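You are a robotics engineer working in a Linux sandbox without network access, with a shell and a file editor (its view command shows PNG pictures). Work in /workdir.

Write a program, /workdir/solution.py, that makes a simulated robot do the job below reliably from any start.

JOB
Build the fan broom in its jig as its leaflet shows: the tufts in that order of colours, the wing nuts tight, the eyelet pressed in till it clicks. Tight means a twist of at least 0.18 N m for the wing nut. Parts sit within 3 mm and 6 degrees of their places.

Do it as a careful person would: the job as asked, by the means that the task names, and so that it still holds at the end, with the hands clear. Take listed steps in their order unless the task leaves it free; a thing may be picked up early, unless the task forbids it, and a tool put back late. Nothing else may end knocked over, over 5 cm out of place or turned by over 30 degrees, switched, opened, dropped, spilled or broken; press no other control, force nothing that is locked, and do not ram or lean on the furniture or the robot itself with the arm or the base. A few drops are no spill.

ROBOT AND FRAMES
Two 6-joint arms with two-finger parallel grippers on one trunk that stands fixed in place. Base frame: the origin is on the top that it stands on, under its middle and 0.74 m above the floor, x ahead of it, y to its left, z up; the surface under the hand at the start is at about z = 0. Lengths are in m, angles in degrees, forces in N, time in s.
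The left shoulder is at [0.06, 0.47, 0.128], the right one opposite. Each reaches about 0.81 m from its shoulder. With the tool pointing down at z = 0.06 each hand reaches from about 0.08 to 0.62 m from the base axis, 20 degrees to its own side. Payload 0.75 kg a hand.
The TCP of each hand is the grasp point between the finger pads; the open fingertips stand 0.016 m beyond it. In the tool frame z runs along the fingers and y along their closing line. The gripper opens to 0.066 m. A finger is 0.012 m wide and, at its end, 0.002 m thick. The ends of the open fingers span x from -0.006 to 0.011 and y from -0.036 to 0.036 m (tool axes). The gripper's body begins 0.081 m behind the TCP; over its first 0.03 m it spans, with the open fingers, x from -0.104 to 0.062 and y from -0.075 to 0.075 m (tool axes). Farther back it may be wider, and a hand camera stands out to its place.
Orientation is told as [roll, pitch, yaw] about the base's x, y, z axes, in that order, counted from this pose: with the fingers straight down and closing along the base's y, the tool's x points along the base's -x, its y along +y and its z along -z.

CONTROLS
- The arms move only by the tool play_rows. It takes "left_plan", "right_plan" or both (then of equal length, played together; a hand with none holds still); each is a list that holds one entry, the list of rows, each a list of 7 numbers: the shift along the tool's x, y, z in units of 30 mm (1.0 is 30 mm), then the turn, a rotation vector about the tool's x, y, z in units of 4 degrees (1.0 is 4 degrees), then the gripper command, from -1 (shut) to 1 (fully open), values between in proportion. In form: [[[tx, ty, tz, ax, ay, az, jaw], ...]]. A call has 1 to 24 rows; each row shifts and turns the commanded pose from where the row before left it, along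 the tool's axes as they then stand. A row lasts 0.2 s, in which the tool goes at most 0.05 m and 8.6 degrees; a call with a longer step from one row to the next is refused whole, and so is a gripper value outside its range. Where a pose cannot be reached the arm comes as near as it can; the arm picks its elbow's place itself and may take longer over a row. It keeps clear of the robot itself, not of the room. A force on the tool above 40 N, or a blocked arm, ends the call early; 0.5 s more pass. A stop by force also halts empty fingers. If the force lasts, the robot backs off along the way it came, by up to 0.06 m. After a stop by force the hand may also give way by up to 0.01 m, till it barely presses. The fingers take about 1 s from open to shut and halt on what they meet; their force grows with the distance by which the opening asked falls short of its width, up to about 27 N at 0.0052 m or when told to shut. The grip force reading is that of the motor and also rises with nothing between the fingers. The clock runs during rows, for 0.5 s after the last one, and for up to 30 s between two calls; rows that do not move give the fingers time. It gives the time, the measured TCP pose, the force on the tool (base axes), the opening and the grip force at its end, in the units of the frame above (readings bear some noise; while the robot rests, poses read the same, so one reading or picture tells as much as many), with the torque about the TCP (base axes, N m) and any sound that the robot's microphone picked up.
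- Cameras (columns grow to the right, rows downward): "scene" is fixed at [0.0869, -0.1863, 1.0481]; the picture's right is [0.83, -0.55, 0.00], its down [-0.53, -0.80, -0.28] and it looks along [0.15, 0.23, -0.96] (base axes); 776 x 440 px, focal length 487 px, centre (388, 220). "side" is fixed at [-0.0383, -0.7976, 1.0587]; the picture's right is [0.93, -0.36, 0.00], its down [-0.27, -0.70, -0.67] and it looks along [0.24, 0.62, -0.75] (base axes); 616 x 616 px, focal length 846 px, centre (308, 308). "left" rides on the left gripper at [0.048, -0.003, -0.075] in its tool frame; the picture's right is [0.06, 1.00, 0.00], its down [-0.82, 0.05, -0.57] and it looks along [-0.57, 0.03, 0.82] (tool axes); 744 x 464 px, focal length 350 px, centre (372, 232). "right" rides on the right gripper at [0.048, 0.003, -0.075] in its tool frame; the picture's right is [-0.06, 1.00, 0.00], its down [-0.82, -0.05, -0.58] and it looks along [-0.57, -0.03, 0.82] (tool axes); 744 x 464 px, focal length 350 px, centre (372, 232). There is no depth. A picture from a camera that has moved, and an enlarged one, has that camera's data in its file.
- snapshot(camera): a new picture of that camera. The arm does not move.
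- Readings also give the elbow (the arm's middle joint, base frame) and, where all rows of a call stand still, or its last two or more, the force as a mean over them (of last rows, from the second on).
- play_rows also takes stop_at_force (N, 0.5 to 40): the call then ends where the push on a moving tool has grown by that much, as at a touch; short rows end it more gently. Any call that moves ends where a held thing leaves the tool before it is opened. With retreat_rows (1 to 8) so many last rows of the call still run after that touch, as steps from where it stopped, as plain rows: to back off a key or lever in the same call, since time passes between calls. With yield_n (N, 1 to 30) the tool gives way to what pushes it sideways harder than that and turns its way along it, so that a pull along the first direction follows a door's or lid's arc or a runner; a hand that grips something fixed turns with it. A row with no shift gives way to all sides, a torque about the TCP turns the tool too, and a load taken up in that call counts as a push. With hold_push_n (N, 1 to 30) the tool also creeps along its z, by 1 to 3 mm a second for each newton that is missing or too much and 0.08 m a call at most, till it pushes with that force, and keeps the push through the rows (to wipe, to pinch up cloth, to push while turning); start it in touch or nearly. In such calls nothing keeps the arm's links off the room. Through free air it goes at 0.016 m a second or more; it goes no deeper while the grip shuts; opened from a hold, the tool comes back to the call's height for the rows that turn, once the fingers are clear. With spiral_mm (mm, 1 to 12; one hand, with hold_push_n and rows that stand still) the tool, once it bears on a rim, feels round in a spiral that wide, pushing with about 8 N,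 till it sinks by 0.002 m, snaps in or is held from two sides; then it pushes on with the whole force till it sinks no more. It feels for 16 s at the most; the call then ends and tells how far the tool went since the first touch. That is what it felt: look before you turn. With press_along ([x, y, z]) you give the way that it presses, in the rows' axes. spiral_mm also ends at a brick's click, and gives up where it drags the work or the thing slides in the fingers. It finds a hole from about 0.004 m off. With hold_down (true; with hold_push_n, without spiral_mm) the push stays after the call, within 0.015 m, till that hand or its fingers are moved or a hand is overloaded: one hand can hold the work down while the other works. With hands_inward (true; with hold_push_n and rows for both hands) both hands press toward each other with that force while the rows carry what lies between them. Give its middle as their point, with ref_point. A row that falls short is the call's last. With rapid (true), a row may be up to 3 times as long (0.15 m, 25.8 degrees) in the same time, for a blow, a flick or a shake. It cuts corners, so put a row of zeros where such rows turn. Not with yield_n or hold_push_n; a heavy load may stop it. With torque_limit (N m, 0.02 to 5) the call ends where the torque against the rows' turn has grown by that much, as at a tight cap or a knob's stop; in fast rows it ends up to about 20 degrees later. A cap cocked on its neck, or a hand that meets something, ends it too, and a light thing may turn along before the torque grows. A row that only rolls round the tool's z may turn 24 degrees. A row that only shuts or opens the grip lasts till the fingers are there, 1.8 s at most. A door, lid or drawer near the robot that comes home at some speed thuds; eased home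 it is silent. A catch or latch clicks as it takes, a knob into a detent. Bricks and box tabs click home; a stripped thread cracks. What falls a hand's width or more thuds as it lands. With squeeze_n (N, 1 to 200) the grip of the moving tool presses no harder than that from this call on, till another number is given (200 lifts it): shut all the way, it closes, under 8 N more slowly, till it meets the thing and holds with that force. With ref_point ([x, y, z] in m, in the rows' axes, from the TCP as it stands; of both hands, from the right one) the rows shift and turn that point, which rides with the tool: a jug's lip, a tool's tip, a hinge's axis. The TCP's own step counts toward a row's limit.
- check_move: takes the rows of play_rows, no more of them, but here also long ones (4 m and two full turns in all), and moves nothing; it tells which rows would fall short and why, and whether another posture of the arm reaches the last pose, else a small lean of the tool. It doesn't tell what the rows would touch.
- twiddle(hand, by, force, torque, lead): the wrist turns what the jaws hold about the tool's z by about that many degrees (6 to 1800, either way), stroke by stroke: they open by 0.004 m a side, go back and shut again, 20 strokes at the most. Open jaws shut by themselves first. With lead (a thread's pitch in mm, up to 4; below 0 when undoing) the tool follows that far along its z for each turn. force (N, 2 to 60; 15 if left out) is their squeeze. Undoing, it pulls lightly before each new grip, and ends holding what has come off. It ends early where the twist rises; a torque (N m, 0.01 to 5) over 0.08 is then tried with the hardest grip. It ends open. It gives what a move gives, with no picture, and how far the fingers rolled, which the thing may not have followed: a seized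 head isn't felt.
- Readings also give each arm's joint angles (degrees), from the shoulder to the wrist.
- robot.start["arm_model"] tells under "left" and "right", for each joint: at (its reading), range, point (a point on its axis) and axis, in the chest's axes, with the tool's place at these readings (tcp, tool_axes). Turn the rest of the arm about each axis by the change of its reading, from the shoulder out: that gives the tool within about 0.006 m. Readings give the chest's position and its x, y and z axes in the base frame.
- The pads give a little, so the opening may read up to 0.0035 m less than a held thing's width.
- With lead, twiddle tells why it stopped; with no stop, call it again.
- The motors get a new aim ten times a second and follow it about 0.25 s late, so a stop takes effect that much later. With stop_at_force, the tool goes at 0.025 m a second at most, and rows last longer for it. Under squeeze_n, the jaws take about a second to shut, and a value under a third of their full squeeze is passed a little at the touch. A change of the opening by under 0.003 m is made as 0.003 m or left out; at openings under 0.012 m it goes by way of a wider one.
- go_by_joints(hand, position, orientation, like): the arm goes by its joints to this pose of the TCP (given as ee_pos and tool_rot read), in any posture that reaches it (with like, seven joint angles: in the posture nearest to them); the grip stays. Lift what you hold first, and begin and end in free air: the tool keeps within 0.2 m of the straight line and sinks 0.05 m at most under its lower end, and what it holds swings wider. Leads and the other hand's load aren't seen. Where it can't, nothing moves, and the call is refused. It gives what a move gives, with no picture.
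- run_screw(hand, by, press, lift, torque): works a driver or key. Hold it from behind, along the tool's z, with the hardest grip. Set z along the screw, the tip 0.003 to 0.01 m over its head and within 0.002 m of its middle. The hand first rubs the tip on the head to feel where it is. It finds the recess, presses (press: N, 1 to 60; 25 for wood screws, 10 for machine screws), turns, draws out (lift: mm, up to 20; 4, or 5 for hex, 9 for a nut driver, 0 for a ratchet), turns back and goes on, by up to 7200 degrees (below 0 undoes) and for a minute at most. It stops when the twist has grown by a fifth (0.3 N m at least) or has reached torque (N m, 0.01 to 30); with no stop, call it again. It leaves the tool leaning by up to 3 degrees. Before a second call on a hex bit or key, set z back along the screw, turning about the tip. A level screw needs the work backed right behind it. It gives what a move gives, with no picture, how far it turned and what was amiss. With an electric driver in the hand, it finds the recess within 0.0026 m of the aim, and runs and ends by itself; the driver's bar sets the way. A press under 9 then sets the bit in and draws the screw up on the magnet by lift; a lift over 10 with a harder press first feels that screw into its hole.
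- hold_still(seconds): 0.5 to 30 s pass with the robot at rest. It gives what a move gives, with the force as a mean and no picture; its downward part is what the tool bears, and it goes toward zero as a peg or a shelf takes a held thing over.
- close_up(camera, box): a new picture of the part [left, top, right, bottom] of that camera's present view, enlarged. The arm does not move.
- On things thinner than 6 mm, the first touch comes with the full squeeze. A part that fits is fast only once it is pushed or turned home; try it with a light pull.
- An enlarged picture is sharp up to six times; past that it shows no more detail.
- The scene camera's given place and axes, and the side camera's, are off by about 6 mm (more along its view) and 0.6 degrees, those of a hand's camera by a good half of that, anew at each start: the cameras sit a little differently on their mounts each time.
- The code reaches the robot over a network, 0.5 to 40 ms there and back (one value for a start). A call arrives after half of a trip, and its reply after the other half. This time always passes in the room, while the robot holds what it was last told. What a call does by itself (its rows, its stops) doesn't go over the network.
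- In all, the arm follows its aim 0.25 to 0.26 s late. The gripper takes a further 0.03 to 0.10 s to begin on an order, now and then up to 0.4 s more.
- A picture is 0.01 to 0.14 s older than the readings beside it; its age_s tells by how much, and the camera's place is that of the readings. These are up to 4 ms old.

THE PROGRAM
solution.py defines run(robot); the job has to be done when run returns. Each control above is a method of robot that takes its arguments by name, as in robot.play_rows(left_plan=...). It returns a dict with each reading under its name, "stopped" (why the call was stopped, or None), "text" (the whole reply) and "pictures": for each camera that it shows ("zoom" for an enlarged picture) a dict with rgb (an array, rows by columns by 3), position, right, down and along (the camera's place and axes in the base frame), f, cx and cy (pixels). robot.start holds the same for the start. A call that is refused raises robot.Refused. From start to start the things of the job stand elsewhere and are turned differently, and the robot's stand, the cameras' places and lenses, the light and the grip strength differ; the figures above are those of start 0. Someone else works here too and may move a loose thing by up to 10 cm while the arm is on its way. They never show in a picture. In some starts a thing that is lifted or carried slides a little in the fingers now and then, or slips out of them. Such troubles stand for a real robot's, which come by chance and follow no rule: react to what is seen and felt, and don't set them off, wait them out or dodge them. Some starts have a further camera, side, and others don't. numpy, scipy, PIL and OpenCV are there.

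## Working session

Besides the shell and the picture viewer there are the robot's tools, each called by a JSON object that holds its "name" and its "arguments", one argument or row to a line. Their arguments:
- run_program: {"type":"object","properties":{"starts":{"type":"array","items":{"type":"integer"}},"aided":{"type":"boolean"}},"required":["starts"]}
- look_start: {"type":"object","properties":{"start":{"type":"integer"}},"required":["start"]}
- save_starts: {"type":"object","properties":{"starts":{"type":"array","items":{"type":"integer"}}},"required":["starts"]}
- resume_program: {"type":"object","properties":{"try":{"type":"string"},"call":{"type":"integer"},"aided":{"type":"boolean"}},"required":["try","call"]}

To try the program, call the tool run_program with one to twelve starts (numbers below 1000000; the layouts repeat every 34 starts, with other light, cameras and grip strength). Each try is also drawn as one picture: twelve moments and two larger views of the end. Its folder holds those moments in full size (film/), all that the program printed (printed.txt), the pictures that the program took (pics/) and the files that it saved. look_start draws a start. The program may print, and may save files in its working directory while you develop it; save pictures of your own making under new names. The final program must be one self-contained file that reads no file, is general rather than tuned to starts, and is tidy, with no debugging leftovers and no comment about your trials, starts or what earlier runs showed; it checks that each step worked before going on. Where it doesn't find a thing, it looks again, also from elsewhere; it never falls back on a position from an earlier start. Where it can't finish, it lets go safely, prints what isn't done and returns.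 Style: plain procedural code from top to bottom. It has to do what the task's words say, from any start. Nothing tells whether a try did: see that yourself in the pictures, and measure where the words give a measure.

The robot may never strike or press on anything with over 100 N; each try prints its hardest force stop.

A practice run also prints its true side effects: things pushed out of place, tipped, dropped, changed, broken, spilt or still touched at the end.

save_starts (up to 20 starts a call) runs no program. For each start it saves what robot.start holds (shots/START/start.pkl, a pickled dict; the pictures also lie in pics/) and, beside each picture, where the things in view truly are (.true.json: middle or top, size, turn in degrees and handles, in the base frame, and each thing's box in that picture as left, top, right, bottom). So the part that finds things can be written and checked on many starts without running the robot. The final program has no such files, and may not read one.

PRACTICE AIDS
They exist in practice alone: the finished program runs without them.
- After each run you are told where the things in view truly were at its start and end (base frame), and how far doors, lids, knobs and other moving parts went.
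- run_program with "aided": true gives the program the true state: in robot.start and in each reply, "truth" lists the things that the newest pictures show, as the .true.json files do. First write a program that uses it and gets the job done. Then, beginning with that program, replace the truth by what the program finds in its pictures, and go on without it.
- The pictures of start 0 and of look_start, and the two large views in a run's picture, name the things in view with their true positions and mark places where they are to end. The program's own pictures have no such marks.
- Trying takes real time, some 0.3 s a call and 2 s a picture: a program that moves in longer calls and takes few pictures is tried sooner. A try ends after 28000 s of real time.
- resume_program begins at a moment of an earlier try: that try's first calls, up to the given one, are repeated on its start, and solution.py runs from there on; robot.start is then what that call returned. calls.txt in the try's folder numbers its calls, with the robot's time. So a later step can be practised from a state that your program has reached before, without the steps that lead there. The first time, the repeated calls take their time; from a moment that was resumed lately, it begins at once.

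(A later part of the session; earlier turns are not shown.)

{"name": "run_program", "arguments": {
  "starts": [11,0],
  "aided": true
}}

```text
start 11: the program ran to its end; ended at 907 s after 849 calls; force stops 0; side effects: none; picture: runs/029_start11/film.png
truly, at the start (base frame, m): green bound tuft middle [0.284, 0.243, 0.007], turned -90.0 degrees; red bound tuft middle [0.392, 0.189, 0.007], turned 132.0 degrees; yellow bound tuft middle [0.171, 0.286, 0.007], turned -92.0 degrees; blue bound tuft middle [0.057, 0.175, 0.007], turned 54.0 degrees; yellow bound tuft middle [0.578, 0.338, 0.007], turned 6.0 degrees; red bound tuft middle [0.226, 0.267, 0.007], turned -89.0 degrees; green bound tuft middle [0.187, -0.144, 0.007], turned 93.0 degrees; clamp bar middle [0.271, -0.377, 0.005], turned 177.0 degrees; washer middle [0.46, -0.205, 0.013], turned -90.0 degrees; washer middle [0.463, -0.249, 0.013], turned -93.0 degrees; washer middle [0.462, -0.3, 0.013], turned -94.0 degrees; wing nut middle [0.209, 0.089, 0.007], turned 138.0 degrees; wing nut middle [0.366, -0.279, 0.007], turned 173.0 degrees; wing nut middle [0.12, -0.267, 0.007], turned -101.0 degrees; hanging eyelet middle [0.401, -0.428, 0.011], turned -120.0 degrees; broom stock middle [0.335, -0.125, 0.033], turned -90.0 degrees
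truly, at the end (base frame, m): green bound tuft middle [0.231, 0.004, 0.027], turned -55.0 degrees; red bound tuft middle [0.263, 0.023, 0.027], turned -67.0 degrees; yellow bound tuft middle [0.373, 0.033, 0.027], turned -103.0 degrees; blue bound tuft middle [0.334, 0.038, 0.027], turned -90.0 degrees; yellow bound tuft middle [0.296, 0.042, 0.027], turned -78.0 degrees; red bound tuft middle [0.411, 0.024, 0.027], turned -116.0 degrees; green bound tuft middle [0.44, 0.004, 0.027], turned -126.0 degrees; clamp bar middle [0.335, -0.053, 0.039], turned -90.0 degrees; washer middle [0.46, -0.205, 0.013], turned -90.0 degrees; washer middle [0.463, -0.249, 0.013], turned -93.0 degrees; washer middle [0.462, -0.3, 0.013], turned -94.0 degrees; wing nut middle [0.049, -0.214, 0.01], turned -20.0 degrees; wing nut middle [0.366, -0.279, 0.007], turned 173.0 degrees; wing nut middle [0.12, -0.267, 0.007], turned -101.0 degrees; hanging eyelet middle [0.401, -0.428, 0.011], turned -120.0 degrees; top flange middle [0.325, -0.74, 0.009], turned -90.0 degrees
Not done: washer, washer, washer, nut, nut, nut, eyelet (the left arm was stopped: stopped in row 2 (left hand): the arm was blocked (upper arm on something outside); the commanded pose is now the measured one).

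start 0: the program ran to its end; ended at 454 s after 438 calls; force stops 0; side effects: none; picture: runs/029_start0/film.png
truly, at the start (base frame, m): green bound tuft middle [0.311, 0.245, 0.007], turned 174.0 degrees; red bound tuft middle [0.452, 0.36, 0.007], turned -94.0 degrees; yellow bound tuft middle [0.131, 0.218, 0.007], turned 93.0 degrees; blue bound tuft middle [0.389, 0.374, 0.007], turned -90.0 degrees; yellow bound tuft middle [0.545, 0.387, 0.007], turned -101.0 degrees; red bound tuft middle [0.277, 0.397, 0.007], turned -91.0 degrees; green bound tuft middle [0.335, 0.374, 0.007], turned -90.0 degrees; clamp bar middle [0.251, -0.31, 0.005], turned -88.0 degrees; washer middle [0.46, -0.105, 0.013], turned -90.0 degrees; washer middle [0.46, -0.16, 0.013], turned -90.0 degrees; washer middle [0.459, -0.205, 0.013], turned -94.0 degrees; wing nut middle [0.135, 0.074, 0.007], turned 103.0 degrees; wing nut middle [0.411, -0.309, 0.007], turned -142.0 degrees; wing nut middle [0.189, -0.013, 0.007], turned 151.0 degrees; hanging eyelet middle [0.316, -0.199, 0.011], turned 12.0 degrees; broom stock middle [0.335, -0.025, 0.033], turned -90.0 degrees
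truly, at the end (base frame, m): green bound tuft middle [0.229, 0.103, 0.027], turned -54.0 degrees; red bound tuft middle [0.262, 0.122, 0.027], turned -66.0 degrees; yellow bound tuft middle [0.37, 0.137, 0.027], turned -101.0 degrees; blue bound tuft middle [0.335, 0.138, 0.027], turned -90.0 degrees; yellow bound tuft middle [0.297, 0.134, 0.027], turned -78.0 degrees; red bound tuft middle [0.409, 0.124, 0.027], turned -116.0 degrees; green bound tuft middle [0.44, 0.104, 0.027], turned -127.0 degrees; clamp bar middle [0.251, -0.31, 0.005], turned -88.0 degrees; washer middle [0.46, -0.105, 0.013], turned -90.0 degrees; washer middle [0.46, -0.16, 0.013], turned -90.0 degrees; washer middle [0.459, -0.205, 0.013], turned -94.0 degrees; wing nut middle [0.135, 0.074, 0.007], turned 103.0 degrees; wing nut middle [0.411, -0.309, 0.007], turned -142.0 degrees; wing nut middle [0.189, -0.013, 0.007], turned 151.0 degrees; hanging eyelet middle [0.316, -0.199, 0.011], turned 12.0 degrees; top flange middle [0.325, -0.64, 0.009], turned -90.0 degrees
Not done: green tuft, clamp, washer, washer, washer, nut, nut, nut, eyelet (no hold on the tuft is within reach).
```

```bash
cd /workdir && ls && wc -l src/*.py dev/*.py && ls runs | tail -8
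```

```text
ck
dev
exp
pics
runs
shots
solution.py
src
start0
viz
    83 src/a_base.py
   111 src/b_models.py
   197 src/c_vision.py
   281 src/d_arm.py
   200 src/e_calib.py
   262 src/f_search.py
   140 src/g_plan.py
   271 src/h_handle.py
   177 src/i_finish.py
    39 dev/ba.py
    15 dev/build.py
    10 dev/ev_search.py
    36 dev/exp_base.py
    17 dev/fit1.py
    12 dev/fit2.py
    27 dev/fit3.py
    97 dev/hook.py
    26 dev/kin.py
    55 dev/lib.py
    14 dev/mont.py
    27 dev/plan.py
   122 dev/track0.py
    17 dev/truth.py
    22 dev/util.py
  2258 total
026_start11
027_start11
028_start0
028_start3
028_start6
028_start9
029_start0
029_start11
```

```bash
cd /workdir && cat src/a_base.py src/b_models.py
```

```text
"""Builds the fan broom in its jig. Lengths are in mm, angles in degrees, poses are 4 x 4 matrices."""
import itertools

import cv2
import numpy as np
from numpy.linalg import inv, norm
from scipy.optimize import least_squares
from scipy.spatial import ConvexHull
from scipy.spatial.transform import Rotation

HANDS = ('left', 'right')
ARM = {hand: {} for hand in HANDS}
CAMERA = {}
ROOM = {}
PARTS = []


class Trouble(Exception):
    """A step that did not work."""


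# ---------------------------------------------------------------- geometry

def shift(x=0., y=0., z=0.):
    pose = np.eye(4)
    pose[:3, 3] = x, y, z
    return pose


def turn(axis, angle):
    i, j = {'x': (1, 2), 'y': (2, 0), 'z': (0, 1)}[axis]
    pose = np.eye(4)
    pose[i, i] = pose[j, j] = np.cos(np.radians(angle))
    pose[j, i] = np.sin(np.radians(angle))
    pose[i, j] = -pose[j, i]
    return pose


def twist(vector):
    """The pose for three shifts and a rotation vector."""
    pose = shift(*vector[:3])
    pose[:3, :3] = cv2.Rodrigues(np.radians(np.array(vector[3:], float)))[0]
    return pose


def untwist(pose):
    return np.r_[pose[:3, 3], Rotation.from_matrix(pose[:3, :3]).as_rotvec(degrees=True)]


def apply(pose, points):
    return np.asarray(points, float) @ pose[:3, :3].T + pose[:3, 3]


def flat(x, y, yaw, z=0.):
    return shift(x, y, z) @ turn('z', yaw)


def heading(pose):
    return np.degrees(np.arctan2(pose[1, 0], pose[0, 0]))


def lean(pose):
    return np.degrees(np.arccos(min(1., abs(pose[2, 2]))))


def wrap(angle, period=360.):
    return (angle + period / 2) % period - period / 2


def apart(first, second):
    return norm(first[:2, 3] - second[:2, 3])


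def polar(radius, angle):
    """A point of the fan; the angle counts from its middle line."""
    return radius * np.sin(np.radians(angle)), radius * np.cos(np.radians(angle))


def pointing(yaw, pitch=0., roll=0.):
    """The tool pointing down; a positive pitch leans it away from its camera."""
    return turn('z', yaw) @ turn('y', pitch) @ turn('x', roll) @ turn('y', 180)


# ---------------------------------------------------------------- shapes of the things

TABLE, WOOD, BROWN, RED, YELLOW, GREEN, BLUE, STRAW, STEEL, HUB, HOLE, UNSURE = range(12)
TINTS = np.array([(0, 0, 0), (.17, .36, 0), (.38, .25, 0), (.72, .06, 0), (.07, .74, 0), (-.34, .6, 0), (-.35, -.47, 0),
                  (.11, .18, 0), (0, -.03, 0), (0, -.03, 0), (.38, .25, 0), (0, 0, 0)])
PLATE = [(35, -110), (125, 60), (163.25, 169.05), (64.7, 241.5)]
PLATE += [(-x, y) for x, y in PLATE[::-1]]
STUDS = [polar(112, 47.5), (0, 83), polar(112, -47.5)]
STUD_TOP, CLAMP_TOP, FAN_TOP, HANDLE_TOP = 55., 42.7, 33.7, 30.
EYE_HOLE = (0, -85)
SLOT_PITCH = 12
WING = [(5, 1), (8, 1), (16, 8), (18, 16), (15, 20.15), (8.9, 18.1), (5, 9.1)]


def prism(outline, bottom, top):
    return np.array([(x, y, z) for z in (bottom, top) for x, y in outline], float)


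def circle(radius, middle=(0, 0), corners=16):
    return np.array([polar(radius, angle) for angle in np.arange(corners) * 360 / corners]) + middle


def block(x0, x1, y0, y1, bottom, top):
    return prism([(x0, y0), (x1, y0), (x1, y1), (x0, y1)], bottom, top)


def lathed(profile, middle=(0, 0), corners=16):
    """A round body from (radius, height) pairs."""
    return np.array([(x, y, z) for radius, z in profile for x, y in circle(radius, middle, corners)])


def arc(inner, outer, half, bottom, top, pieces):
    angles = np.linspace(-half, half, pieces + 1)
    return [prism([polar(inner, a), polar(outer, a), polar(outer, b), polar(inner, b)], bottom, top)
            for a, b in zip(angles, angles[1:])]


def ring(inner, outer, bottom, top, chamfer):
    """A ring with chamfered rims, in convex pieces."""
    section = [point for r, s in ((inner, 1), (outer, -1)) for z, t in ((bottom, 1), (top, -1))
               for point in ((r + s * chamfer, z), (r, z + t * chamfer))]
    return [np.array([(*polar(r, angle + side), z) for r, z in section for side in (0, 15)]) for angle in range(0, 360, 15)]


def make_model(solids, spacing):
    """Faces and evenly spaced edge points of a list of convex (corners, material) solids."""
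    planes, points, tangents, owners = [], [], [], []
    for corners, material in solids:
        hull = ConvexHull(corners)
        planes.append(hull.equations[np.unique(hull.equations.round(3) + 0., axis=0, return_index=True)[1]])
        for face, neighbours in enumerate(hull.neighbors if material != UNSURE else []):
            for k, other in enumerate(neighbours):
                if other > face and hull.equations[face, :3] @ hull.equations[other, :3] < .9999:
                    start, end = corners[np.delete(hull.simplices[face], k)]
                    count = max(1, round(norm(end - start) / spacing))
                    points += [start + (end - start) * (i + .5) / count for i in range(count)]
                    tangents += [(end - start) / norm(end - start)] * count
                    owners += [material] * count
    return dict(planes=np.vstack(planes).astype(np.float32), firsts=np.cumsum([0] + [len(p) for p in planes[:-1]]),
                materials=np.array([material for _, material in solids]), points=np.array(points),
                tangents=np.array(tangents), owners=np.array(owners), corners=np.vstack([corners for corners, _ in solids]))


def slot_wall(slot, side, radius):
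    return apply(turn('z', -slot * SLOT_PITCH), [8 * side, np.sqrt(radius ** 2 - 64), 0])[:2]


def jig_solids():
    stock = arc(73, 95, 54, 12, FAN_TOP, 12) + arc(94, 130, 54, 12, 20, 12)
    stock += [block(-13, 13, -70, 76, 12, HANDLE_TOP), block(-15, 15, -100, -70, 12, HANDLE_TOP)]
    stock += [prism([slot_wall(k, 1, 94), slot_wall(k, 1, 129.7), slot_wall(k + 1, -1, 129.7),
                     slot_wall(k + 1, -1, 94)], 12, 30.6) for k in range(-3, 3)]
    wood = [prism(PLATE, 0, 12), block(-15, 15, -110, -100.5, 12, 23.4)] + arc(200, 215, 43, 12, 22, 10)
    steel = [lathed([(2.95, FAN_TOP), (2.95, STUD_TOP - 1.5), (2, STUD_TOP)], stud, 12) for stud in STUDS]
    for side in (-1, 1):
        stock.append(prism([slot_wall(3 * side, side, 94), slot_wall(3 * side, side, 129.2), polar(130, 45 * side),
                            polar(130, 54 * side), polar(94, 54 * side)], 12, FAN_TOP))
        wood += [block(14 * side, 27 * side, y - 12.5, y + 12.5, 12, 23.4) for y in (22.5, -47.5)]
        steel += [prism(circle(4.3, (70 * side, 20), 12), 12, 13), prism(circle(4.3, (102.5 * side, 89.1), 12), 12, 24)]
    beside = [block(121, 129, -205, -35, 0, 12), block(113, 137, -205, -35, 0, 3), block(20, 60, -195, -155, 0, 22)]
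    hole = [prism(circle(6.5, EYE_HOLE, 24), 13, HANDLE_TOP + .02)]
    groups = (stock, BROWN), (wood, WOOD), (steel, STEEL), (hole, HOLE), (beside, UNSURE)
    return [(solid, material) for group, material in groups for solid in group]


def tuft_solids(colour):
    """A tuft along y, from its butt at the origin."""
    along_y = turn('x', -90)
    straw = np.vstack([lathed([(6.5, 75)], corners=8), lathed([(1, 170)], corners=8) * (19, 7, 1)])
    return [(apply(along_y, lathed([(5.5, .7), (6.9, 2), (6.9, 60)])), colour),
            (apply(along_y, lathed([(6, 60), (6.2, 75)])), STRAW), (apply(along_y, straw), UNSURE)]


def clamp_solids():
    holes = [prism(circle(3.75, stud), -.02, 9.02) for stud in STUDS]
    return [(s, RED) for s in arc(73, 129, 54, 0, 9, 24)] + [(s, TABLE) for s in holes]


def washer_solids():
    return [(s, STEEL) for s in ring(3.5, 11, 0, 2.6, .5)]


def nut_solids():
    wing = np.array([(x, y, z) for x, z in WING for y in (-1.75, 1.75)])
    return [(wing, STEEL), (wing * (-1, 1, 1), STEEL)] + [(s, HUB) for s in ring(3.35, 7, 0, 9.1, .5)]


def eyelet_solids():
    shank = [lathed([(5.1, 0), (6.4, 2.1), (6.4, 12)], corners=24)]
    return [(s, STEEL) for s in ring(4, 11.5, 12, 21, .5)] + [(s, HUB) for s in shank]
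```

```bash
cd /workdir && cat src/c_vision.py
```

```text
# ---------------------------------------------------------------- pictures and edge fitting

def given_pose(raw):
    """The camera's pose as the robot tells it."""
    pose = shift(*np.array(raw['position']) * 1000)
    pose[:3, :3] = Rotation.from_matrix(np.array([raw['right'], raw['down'], raw['along']]).T).as_matrix()
    return pose


def lens_of(camera, raw):
    """A picture's camera data, without its colours."""
    return dict(camera=camera, f=raw['f'], centre=np.array([raw['cx'], raw['cy']]),
                free=np.ones(np.shape(raw['rgb'])[:2], np.uint8))


def white_balance(raw):
    """The gains that make the plain surfaces in a picture grey."""
    rgb = np.asarray(raw['rgb'], np.float32)[::4, ::4].reshape(-1, 3)
    tint = tint_of(rgb)
    plain = tint[(np.abs(tint).max(1) < .25) & (rgb.min(1) > 60)]
    cast = np.median(plain, 0) if len(plain) > 500 else np.zeros(2)
    return np.exp([-cast[0], 0, cast[1]]).astype(np.float32)


def tint_of(rgb):
    """Red against green and green against blue, which shade hardly changes."""
    return -np.diff(np.log(rgb + 12), axis=-1)


def project(pic, points, pose=np.eye(4)):
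    seen = apply(inv(pic['pose']) @ pose, points)
    return pic['f'] * seen[..., :2] / np.maximum(seen[..., 2:], 1) + pic['centre'], seen[..., 2]


def sample(image, pixels, border=cv2.BORDER_REPLICATE):
    pixels = (pixels - .5).astype(np.float32)
    return cv2.remap(image, pixels[..., 0], pixels[..., 1], cv2.INTER_LINEAR, borderMode=border)


def in_view(pic, pixels):
    height, width = pic['free'].shape
    inside = (pixels > 3).all(-1) & (pixels < (width - 3, height - 3)).all(-1)
    u, v = np.moveaxis(np.where(inside[..., None], pixels, 0).astype(int), -1, 0)
    return inside & (pic['free'][v, u] > 0)


def top_view(pic, area, height, cell):
    """The level plane at this height over (x0, x1, y0, y1): colours, what is in view, and each cell's place."""
    x, y = np.meshgrid(np.arange(area[0], area[1], cell), np.arange(area[2], area[3], cell))
    places = np.stack([x, y, np.full(x.shape, height)], -1)
    pixels, depth = project(pic, places)
    seen = in_view(pic, pixels) & (depth > 20)
    coarse = cell * pic['f'] / np.median(depth[seen]) if seen.any() else 1
    rgb = cv2.GaussianBlur(pic['rgb'], (0, 0), .4 * coarse) if coarse > 1.3 else pic['rgb']
    return sample(rgb, np.clip(pixels, -9, 9999)), seen, places


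def first_hit(model, pic, pose, pixels):
    """Material, depth and surface normal of the model at these pixels."""
    camera = inv(pose) @ pic['pose']
    rays = np.c_[(pixels - pic['centre']) / pic['f'], np.ones(len(pixels))] @ camera[:3, :3].T
    gap = -(model['planes'][:, :3] @ camera[:3, 3] + model['planes'][:, 3]).astype(np.float32)
    slope = rays.astype(np.float32) @ model['planes'][:, :3].T
    depth = gap / np.where(slope == 0, 1e-9, slope)
    enter = np.maximum.reduceat(np.where(slope < 0, depth, -np.inf), model['firsts'], axis=1)
    leave = np.minimum.reduceat(np.where(slope >= 0, depth, np.inf), model['firsts'], axis=1)
    enter = np.where((enter < leave) & (enter > 0), enter, np.inf)
    nearest = enter.min(1)
    material = np.where(np.isfinite(nearest), model['materials'][enter.argmin(1)], TABLE)
    face = model['planes'][(depth == nearest[:, None]).argmax(1), :3]
    return material, nearest, face * np.isin(material, (STEEL, HUB))[:, None]


def differ(first, second, crease):
    """Whether two hits lie on other materials, or on either side of a crease in metal."""
    return (first[0] != second[0]) | (norm(first[2] - second[2], axis=1) > crease)


def outline(model, pic, pose):
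    """The model's visible edge points, with their normals and steps of tint."""
    pixels, depth = project(pic, model['points'], pose)
    along = project(pic, model['points'] + .1 * model['tangents'], pose)[0] - pixels
    length = norm(along, axis=1)
    keep = np.flatnonzero((depth > 20) & in_view(pic, pixels) & (length * depth > .035 * pic['f']))
    normals = along[keep, ::-1] * (1, -1) / length[keep, None]
    if not len(keep):
        return np.zeros((0, 3)), normals, normals
    crease = .7 if pic['f'] > 7 * depth[keep].mean() else .95
    before, after = (first_hit(model, pic, pose, pixels[keep] + normals * s) for s in (-.05, .05))
    good = differ(before, after, crease) & (before[0] != UNSURE) & (after[0] != UNSURE)
    good &= np.abs(np.minimum(before[1], after[1]) - depth[keep]) < 1.2
    for near, s in ((before, -2.5), (after, 2.5)):
        if good.any():
            beside = first_hit(model, pic, pose, (pixels[keep] + normals * s)[good])
            good[good] = ~differ([a[good] for a in near], beside, crease)
    return model['points'][keep[good]], normals[good], (TINTS[after[0]] - TINTS[before[0]])[good]


def find_edges(pic, pixels, normals, steps, reach):
    """How far along each normal the picture has its edge, and whether it has one."""
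    offsets = np.arange(-reach - 4, reach + 4.1, .5)
    line = pixels[:, None] + normals[:, None] * offsets[:, None]
    across = (normals[:, ::-1] * (1, -1))[:, None]
    profile = np.mean([sample(pic['rgb'], line + across * s) for s in (-1.5, -.5, .5, 1.5)], 0)
    slope = np.pad(norm(profile[:, 2:] - profile[:, :-2], axis=2), ((0, 0), (1, 1)))
    size = norm(steps, axis=1)
    colours = np.dstack([tint_of(profile), np.log(profile[..., 1] + 12)])
    summed = np.cumsum((colours * (steps / np.maximum(size, .01)[:, None] ** 2)[:, None]).sum(2), 1)
    j = np.arange(8, len(offsets) - 8)
    tinted = np.minimum((summed[:, j + 6] - summed[:, j + 1] - summed[:, j - 2] + summed[:, j - 7]) / 5, 1)
    plain = slope[:, j] / (slope[:, j] + 12)
    strength = np.where((size > .1)[:, None], tinted, plain)
    best = (strength * np.exp(-.5 * (offsets[j] / (.9 * reach)) ** 2)).argmax(1)
    rows = np.arange(len(best))[:, None]
    found = strength[rows[:, 0], best] > .3
    peak = j[best] - 3 + slope[rows, j[best, None] + np.arange(-3, 4)].argmax(1)
    weights = slope[rows, peak[:, None] + np.arange(-2, 3)] ** 2
    return offsets[peak] + .5 * weights @ np.arange(-2, 3) / (weights.sum(1) + 1e-6), found


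def fit_model(model, pics, guess, doubt, reaches, frame=None, edges=outline):
    """Move the model onto the pictures' edges, held to the guess by its doubt along and about the frame's axes.

    Gives the pose, the share of the outline that fits, the number of fitting points and the spread left.
    """
    frame = guess if frame is None else frame
    move, doubt, rest = np.zeros(6), np.array(doubt, float), inv(frame) @ guess
    for reach in reaches:
        pose, marks, expected = frame @ twist(move) @ rest, [], 0
        for pic in pics:
            points, normals, steps = edges(model, pic, pose)
            expected += len(points)
            if len(points):
                pixels = project(pic, points, pose)[0]
                offsets, found = find_edges(pic, pixels, normals, steps, reach)
                marks.append((pic, points[found], normals[found], (pixels + normals * offsets[:, None])[found]))

        def misfit(vector):
            return np.concatenate([((project(pic, points, frame @ twist(vector) @ rest)[0] - aims) * normals).sum(1)
                                   for pic, points, normals, aims in marks])

        if sum(len(mark[1]) for mark in marks) < 8:
            return guess, 0., 0, doubt
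        for k in range(6):
            error = misfit(move)
            slopes = np.array([(misfit(move + e * 1e-3) - error) * 1e3 for e in np.eye(6)]).T
            scale = max(.5, reach / 2 * .6 ** k)
            weights = 1 / (1 + (error / scale) ** 2) / (2 * scale) ** 2
            stiffness = slopes.T @ (slopes * weights[:, None]) + np.diag(doubt ** -2)
            move = move - np.linalg.solve(stiffness, slopes.T @ (weights * error) + move / doubt ** 2)
    fitting = int((np.abs(misfit(move)) < 1.).sum())
    return frame @ twist(move) @ rest, fitting / expected, fitting, np.sqrt(np.diag(inv(stiffness)))


def best_matches(layers, stencil, yaws):
    """For each cell, the best correlation of the layers with the stencil of each yaw, and that yaw."""
    best, best_yaw = np.full(layers[0].shape, -np.inf, np.float32), np.zeros(layers[0].shape)
    for yaw in yaws:
        score = sum(cv2.filter2D(np.float32(layer), -1, np.float32(kernel), borderType=cv2.BORDER_CONSTANT)
                    for layer, kernel in zip(layers, stencil(yaw)))
        best_yaw[score > best] = yaw
        best = np.maximum(best, score)
    return best, best_yaw


def paint(solids, pose, radius, cell):
    """The footprint of convex solids in a square of cells about the origin."""
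    half = int(radius / cell)
    image = np.zeros((2 * half + 1, 2 * half + 1), np.uint8)
    for corners in solids:
        cells = (apply(pose, corners)[:, :2] / cell + half) * 16
        cv2.fillConvexPoly(image, cv2.convexHull(cells.round().astype(np.int32)), 1, shift=4)
    return image.astype(np.float32)


def likeness(rgb, material, width=.11):
    return np.exp(-.5 * (norm(tint_of(rgb) - TINTS[material, :2], axis=-1) / width) ** 2)


def spot_jig(pic, area, yaws):
    """The jig's rough pose from its two wood colours, and how much of it matches."""
    rgb, seen, places = top_view(pic, area, 20, 4)
    wood, brown = likeness(rgb, WOOD) * seen, likeness(rgb, BROWN) * seen
    stock = [corners for corners, material in jig_solids() if material == BROWN]
    plate = [prism(PLATE, 0, 1)]

    def stencil(yaw):
        pose = turn('z', yaw) @ shift(0, -80)
        inner, whole = paint(stock, pose, 230, 4), paint(plate, pose, 230, 4)
        around = cv2.dilate(whole, np.ones((13, 13))) - whole
        return (whole - 3 * inner - around) / whole.sum(), (3 * inner - .5 * whole - .5 * around) / whole.sum()

    score, yaw = best_matches((wood, brown), stencil, yaws)
    cell = np.unravel_index(score.argmax(), score.shape)
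    return flat(*places[cell][:2], yaw[cell]) @ shift(0, -80), score[cell]
```

```bash
cd /workdir && cat src/d_arm.py
```

```text
# ---------------------------------------------------------------- the arms

SIGN = {'left': -1, 'right': 1}
JOINT_LOW = np.array([-170, -95, 30, -150, 12, -172])
JOINT_HIGH = np.array([170, 66, 160, 150, 121, 172])
SAG = np.array([0, -1., -.55, 0, 0, 0])
FRICTION = np.array([.12, .7, .35, .15, .2, .25])
FINE = np.array([.025, .03, .08, .1, .1, .3])
FULL_OPEN = 66.
TIP = np.array([3.7, 0, 15.2])
BODY = np.array([(0, y, -100, 22) for y in (-55, -28, 0, 28, 55)] + [(0, 0, z, 35) for z in (-130, -165, -200)]
                + [(50, 0, -78, 14), (30, 0, -88, 12), (-80, 0, -108, 27), (-50, 0, -120, 18)])
FINGER_TIP = block(-1.26, 8.75, -.1, 1.58, 15.22, 15.22)[:4]
FINGER_NECK = block(-14, 15.7, 3.46, 17.34, -20, -20)[:4]
FINGER_ROOT = block(-23, 20, 5, 33, -62, -27)
FINGER = np.vstack([FINGER_TIP + (FINGER_NECK - FINGER_TIP) * share for share in (0, .12, .25, .45, .7, 1)] + [FINGER_ROOT])
FINGER = np.vstack([FINGER, (FINGER[::2] + FINGER[1::2]) / 2])


def shoulder(hand):
    return np.array([60., -470. * SIGN[hand], 128.])


def links(hand, q):
    """Poses of the elbow, the wrist and the tool at these joint angles."""
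    s = SIGN[hand]
    elbow = shift(*shoulder(hand)) @ turn('z', s * q[0]) @ turn('y', q[1]) @ shift(60, 0, 300)
    wrist = elbow @ turn('y', q[2]) @ shift(z=300)
    return elbow, wrist, wrist @ turn('z', s * q[3]) @ turn('y', q[4]) @ turn('z', s * q[5]) @ shift(z=199.7)


def forward(hand, q):
    return links(hand, q)[2]


def inverse(hand, pose):
    s, wrist = SIGN[hand], apply(pose, [0, 0, -199.7]) - shoulder(hand)
    reach, upper = norm(wrist), np.hypot(60, 300)
    bearing, drop = np.degrees([np.arctan2(wrist[1], wrist[0]), np.arccos(wrist[2] / reach)])
    at_shoulder, at_wrist = (np.degrees(np.arccos(np.clip((a * a + reach * reach - b * b) / (2 * a * reach), -1, 1)))
                             for a, b in ((upper, 300), (300, upper)))
    q1 = drop - at_shoulder - np.degrees(np.arctan2(60, 300))
    rest = (turn('z', bearing) @ turn('y', drop + at_wrist)).T @ pose
    return np.array([s * bearing, q1, drop + at_wrist - q1, s * np.degrees(np.arctan2(rest[1, 2], rest[0, 2])),
                     np.degrees(np.arccos(np.clip(rest[2, 2], -1, 1))), s * np.degrees(np.arctan2(rest[2, 1], -rest[2, 0]))])


def tool(hand):
    """Where the tool truly is."""
    return forward(hand, ARM[hand]['q'] + ARM[hand]['offsets'])


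def joints_for(hand, pose):
    """The joint readings at which the tool truly has this pose, or None if it is out of reach."""
    true = inverse(hand, pose)
    q = true - ARM[hand]['offsets']
    return q if min(true[2], q[2]) > JOINT_LOW[2] and (q > JOINT_LOW).all() and (q < JOINT_HIGH).all() else None


def read_pose(reply, hand):
    pose = shift(*np.array(reply[hand + '_ee_pos']) * 1000)
    pose[:3, :3] = Rotation.from_euler('xyz', reply[hand + '_tool_rot'], degrees=True).as_matrix()
    return pose @ turn('y', 180)


def call(control, **arguments):
    """One call of the robot; its readings are noted."""
    robot = ROOM['robot']
    try:
        reply = getattr(robot, control)(**arguments)
    except robot.Refused as refusal:
        raise Trouble(f'{control} was refused: {refusal}')
    ROOM['heard'] += ''.join(line for line in reply.get('text', '').splitlines() if line.startswith('heard'))
    for hand in HANDS:
        if hand + '_ee_pos' in reply:
            ARM[hand].update(q=inverse(hand, read_pose(reply, hand)), width=reply[hand + '_gripper_width'] * 1000,
                             joints=reply[hand + '_joint angles'])
    return reply


def play(hand, poses, pace=45., **options):
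    """Send the arm through these commanded poses; gives the last reply."""
    arm, rows = ARM[hand], []
    for pose in poses:
        step = untwist(inv(arm['sent']) @ pose)
        count = int(max(1, np.ceil(norm(step[:3]) / pace), np.ceil(norm(step[3:]) / 8.4)))
        for k in range(count):
            along = apply(twist([0, 0, 0, *(-step[3:] * k / count)]), step[:3])
            rows.append([*map(float, along / count / 30), *map(float, step[3:] / count / 4), arm['jaw'] / 33 - 1])
        arm['sent'] = pose
    for first in range(0, len(rows), 24):
        reply = call('play_rows', **{hand + '_plan': [rows[first:first + 24]]}, **options)
        if reply['stopped']:
            resync(hand)
            break
    return reply


def resync(hand):
    """Tell the arm its commanded pose outright, so that rows count from a known one."""
    pose = forward(hand, ARM[hand]['q'] + SAG)
    angles = Rotation.from_matrix((pose @ turn('y', 180))[:3, :3]).as_euler('xyz', degrees=True)
    call('go_by_joints', hand=hand, position=(pose[:3, 3] / 1000).tolist(), orientation=angles.tolist(),
         like=list(ARM[hand]['joints']))
    ARM[hand]['sent'] = pose


def glide(hand, path, pace=45., urge=1., **options):
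    """Run through joint angles, leading each joint by its sag and its friction."""
    poses, last = [], ARM[hand]['q']
    for q in path:
        poses.append(forward(hand, q + SAG + urge * FRICTION * np.clip((q - last) / FINE, -1, 1)))
        last = q
    return play(hand, poses, pace, **options)


def between(hand, start, end, pace=45.):
    """Joint angles from start to end, about a row apart."""
    poses = [forward(hand, start + (end - start) * share) for share in np.linspace(0, 1, 7)]
    steps = np.array([untwist(inv(a) @ b) for a, b in zip(poses, poses[1:])])
    count = int(6 * max(norm(steps[:, :3], axis=1).max() / pace, norm(steps[:, 3:], axis=1).max() / 8.4) * 1.1) + 1
    return [start + (end - start) * (k + 1) / count for k in range(count)]


def straight(hand, start, goal, pace):
    """Joint angles along the straight way between two true poses, or None if some are out of reach."""
    step = untwist(inv(start) @ goal)
    count = int(max(norm(step[:3]) / pace, norm(step[3:]) / 7)) + 1
    path = [joints_for(hand, start @ twist(step * (k + 1) / count)) for k in range(count)]
    return None if any(q is None for q in path) else path


def slide(hand, goal, pace=20., **options):
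    path = straight(hand, tool(hand), goal, pace)
    if path is None:
        raise Trouble('a pose is out of reach')
    return glide(hand, path, **options)


def settle(hand, goal, tolerance, tries=8):
    """Nudge the joints till the fingertips are at the goal."""
    aim, urge = joints_for(hand, goal), np.ones(6)
    for _ in range(tries if aim is not None else 0):
        miss = apply(tool(hand), TIP) - apply(goal, TIP)
        if norm(miss[:2]) < tolerance and abs(miss[2]) < tolerance + .3:
            return True
        before = ARM[hand]['q']
        glide(hand, [aim], urge=urge)
        stuck = np.abs(ARM[hand]['q'] - before) < .3 * np.abs(aim - before) - FINE / 2
        urge = np.where(stuck, np.minimum(urge + .3, 2.2), 1)
    return False


def go(hand, goal, pace, tolerance):
    slide(hand, goal, pace)
    settle(hand, goal, tolerance)


def jaws(hand, width, **options):
    ARM[hand]['jaw'] = float(width)
    return play(hand, [ARM[hand]['sent']], **options)


def roll(hand, angle, step=24., **options):
    """Turn the wrist alone, clockwise as seen from above; gives the reason of a stop, or None."""
    arm, count = ARM[hand], int(np.ceil(abs(angle) / step))
    for first in range(0, count, 24):
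        rows = [[0., 0., 0., 0., 0., float(angle) / count / 4, arm['jaw'] / 33 - 1]] * min(24, count - first)
        stopped = call('play_rows', **{hand + '_plan': [rows]}, **options)['stopped']
        if stopped:
            resync(hand)
            return stopped
    arm['sent'] = arm['sent'] @ turn('z', angle)
    return None


def faces(corners):
    return np.unique(ConvexHull(corners).equations.round(4), axis=0)


def distance(solids, points):
    """About how far each point is from the nearest of some convex solids, given by their faces."""
    planes, firsts = np.vstack(solids), np.cumsum([0] + [len(solid) for solid in solids[:-1]])
    return np.maximum.reduceat(points @ planes[:, :3].T + planes[:, 3], firsts, axis=1).min(1)


def finger_points(width):
    side = np.c_[FINGER + (0, width / 2, 0), np.zeros(len(FINGER))]
    return np.vstack([side, side * (1, -1, 1, 1)])


def clearance(hand, q, solids, points):
    """The least room between the solids and the arm with these (x, y, z, radius) points on its tool."""
    elbow, wrist, pose = links(hand, q + ARM[hand]['offsets'])
    forearm = np.linspace(elbow[:3, 3], wrist[:3, 3], 6)
    spine = np.vstack([forearm, apply(elbow, [(-60, 0, 0)])])
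    return (distance(solids, np.vstack([apply(pose, points[:, :3]), spine])) - np.r_[points[:, 3], [30] * 6, 45]).min()


def bulk(hand):
    """The gripper and what it holds, as points on the tool."""
    return np.vstack([BODY, finger_points(max(ARM[hand]['jaw'], ARM[hand]['width'])), ARM[hand]['load']])


def raised(hand, pose):
    """Joint angles straight up from the pose, and inward where the reach ends, till all is above the work."""
    points, path = bulk(hand), []
    inward = np.r_[shoulder(hand)[:2] - pose[:2, 3], 0] / norm(shoulder(hand)[:2] - pose[:2, 3])
    while (distance(ROOM['low'], apply(pose, points[:, :3])) - points[:, 3]).min() < 22 and len(path) < 12:
        for way in (0, 6, 12, 20):
            higher = shift(*(inward * way + (0, 0, 15))) @ pose
            if joints_for(hand, higher) is not None:
                path.append(joints_for(hand, higher))
                break
        else:
            break
        pose = higher
    return path


def tucked(hand, q):
    """The arm drawn in at the same bearing and wrist roll."""
    return np.array([q[0], -18., 104., 0., 94., q[5]])


def travel(hand, goal, pace=45.):
    """Go up, over and down to a true pose, by the first route that keeps clear of the room."""
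    start, end = ARM[hand]['q'], joints_for(hand, goal)
    if end is None:
        raise Trouble('a pose is out of reach')
    up, down = [start] + raised(hand, tool(hand)), raised(hand, goal)[::-1] + [end]
    other = HANDS[hand == 'left']
    solids = ROOM['tall'] + ROOM['low'] + [faces(arm_hull(other))]
    routes = []
    for via in ([], [tucked(hand, up[-1])], [tucked(hand, down[0])], [tucked(hand, up[-1]), tucked(hand, down[0])]):
        stops = [up[-1]] + via + [down[0]]
        route = [q for a, b in zip(stops, stops[1:]) for q in between(hand, a, b, pace)]
        room = [clearance(hand, q, solids, bulk(hand)) for q in [up[-1]] + route]
        routes.append((min(room) - min(room[0], room[-1], 18), route))
        if routes[-1][0] > -3:
            break
    reply = glide(hand, up[1:] + max(routes, key=lambda r: r[0])[1] + down[1:])
    if reply['stopped']:
        raise Trouble(f'the {hand} arm was stopped: {reply["stopped"]}')
    if min(q[2] for q in up + down) < 48:
        resync(hand)


def arm_hull(hand):
    elbow, wrist, pose = links(hand, ARM[hand]['q'])
    spine = np.vstack([shoulder(hand), elbow[:3, 3], wrist[:3, 3], apply(pose, bulk(hand)[:, :3])])
    return (spine[:, None] + 30 * np.vstack([np.eye(3), -np.eye(3)])).reshape(-1, 3)


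def park(hand):
    """Draw the arm in at its own side of the table."""
    rest = tucked(hand, np.array([0., 0, 0, 0, 0, 0]))
    if np.abs(ARM[hand]['q'] - rest).max() > 8:
        travel(hand, forward(hand, rest + ARM[hand]['offsets']))


def lay_out_room():
    """The fixed things as convex solids: the tall ones, and what lies low on the table."""
    jig, leaflet = ROOM['jig'], ROOM['jig'] @ ROOM['leaflet']
    mast = [lathed([(50, 0), (50, 45)]), lathed([(34, 0), (34, 95)]),
            np.vstack([lathed([(20, 90)]), lathed([(30, 700)], (-100, 0))])]
    bases = [lathed([(r, 0), (r, z)], shoulder(hand)[:2], 8) for hand in HANDS for r, z in ((108, 15), (70, 150))]
    stand = [(x, y, z) for y in (-212, 212) for x, z in ((-2, 0), (-2, 8), (150, 270), (195, 0))]
    walls = [block(-500, 1500, 635, 900, -10, 900), apply(leaflet, block(200, 400, -1000, 1000, -10, 900))]
    other_work = apply(jig, block(-170, 250, -900, -560, 0, 110))
    ROOM['tall'] = [faces(solid) for solid in mast + bases + walls + [apply(leaflet, stand), other_work]]
    ROOM['fittings'] = [faces(apply(jig, corners)) for corners, _ in jig_solids()]
    ROOM['low'] = [faces(block(-900, 1500, -1500, 1500, -100, 25)), faces(apply(jig, prism(PLATE, 0, 42))),
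                   faces(apply(jig, block(-108, 108, 45, 130, 0, 66)))]


def take_turn(hand):
    """Only one arm is out over the table at a time."""
    park(HANDS[hand == 'left'])
```

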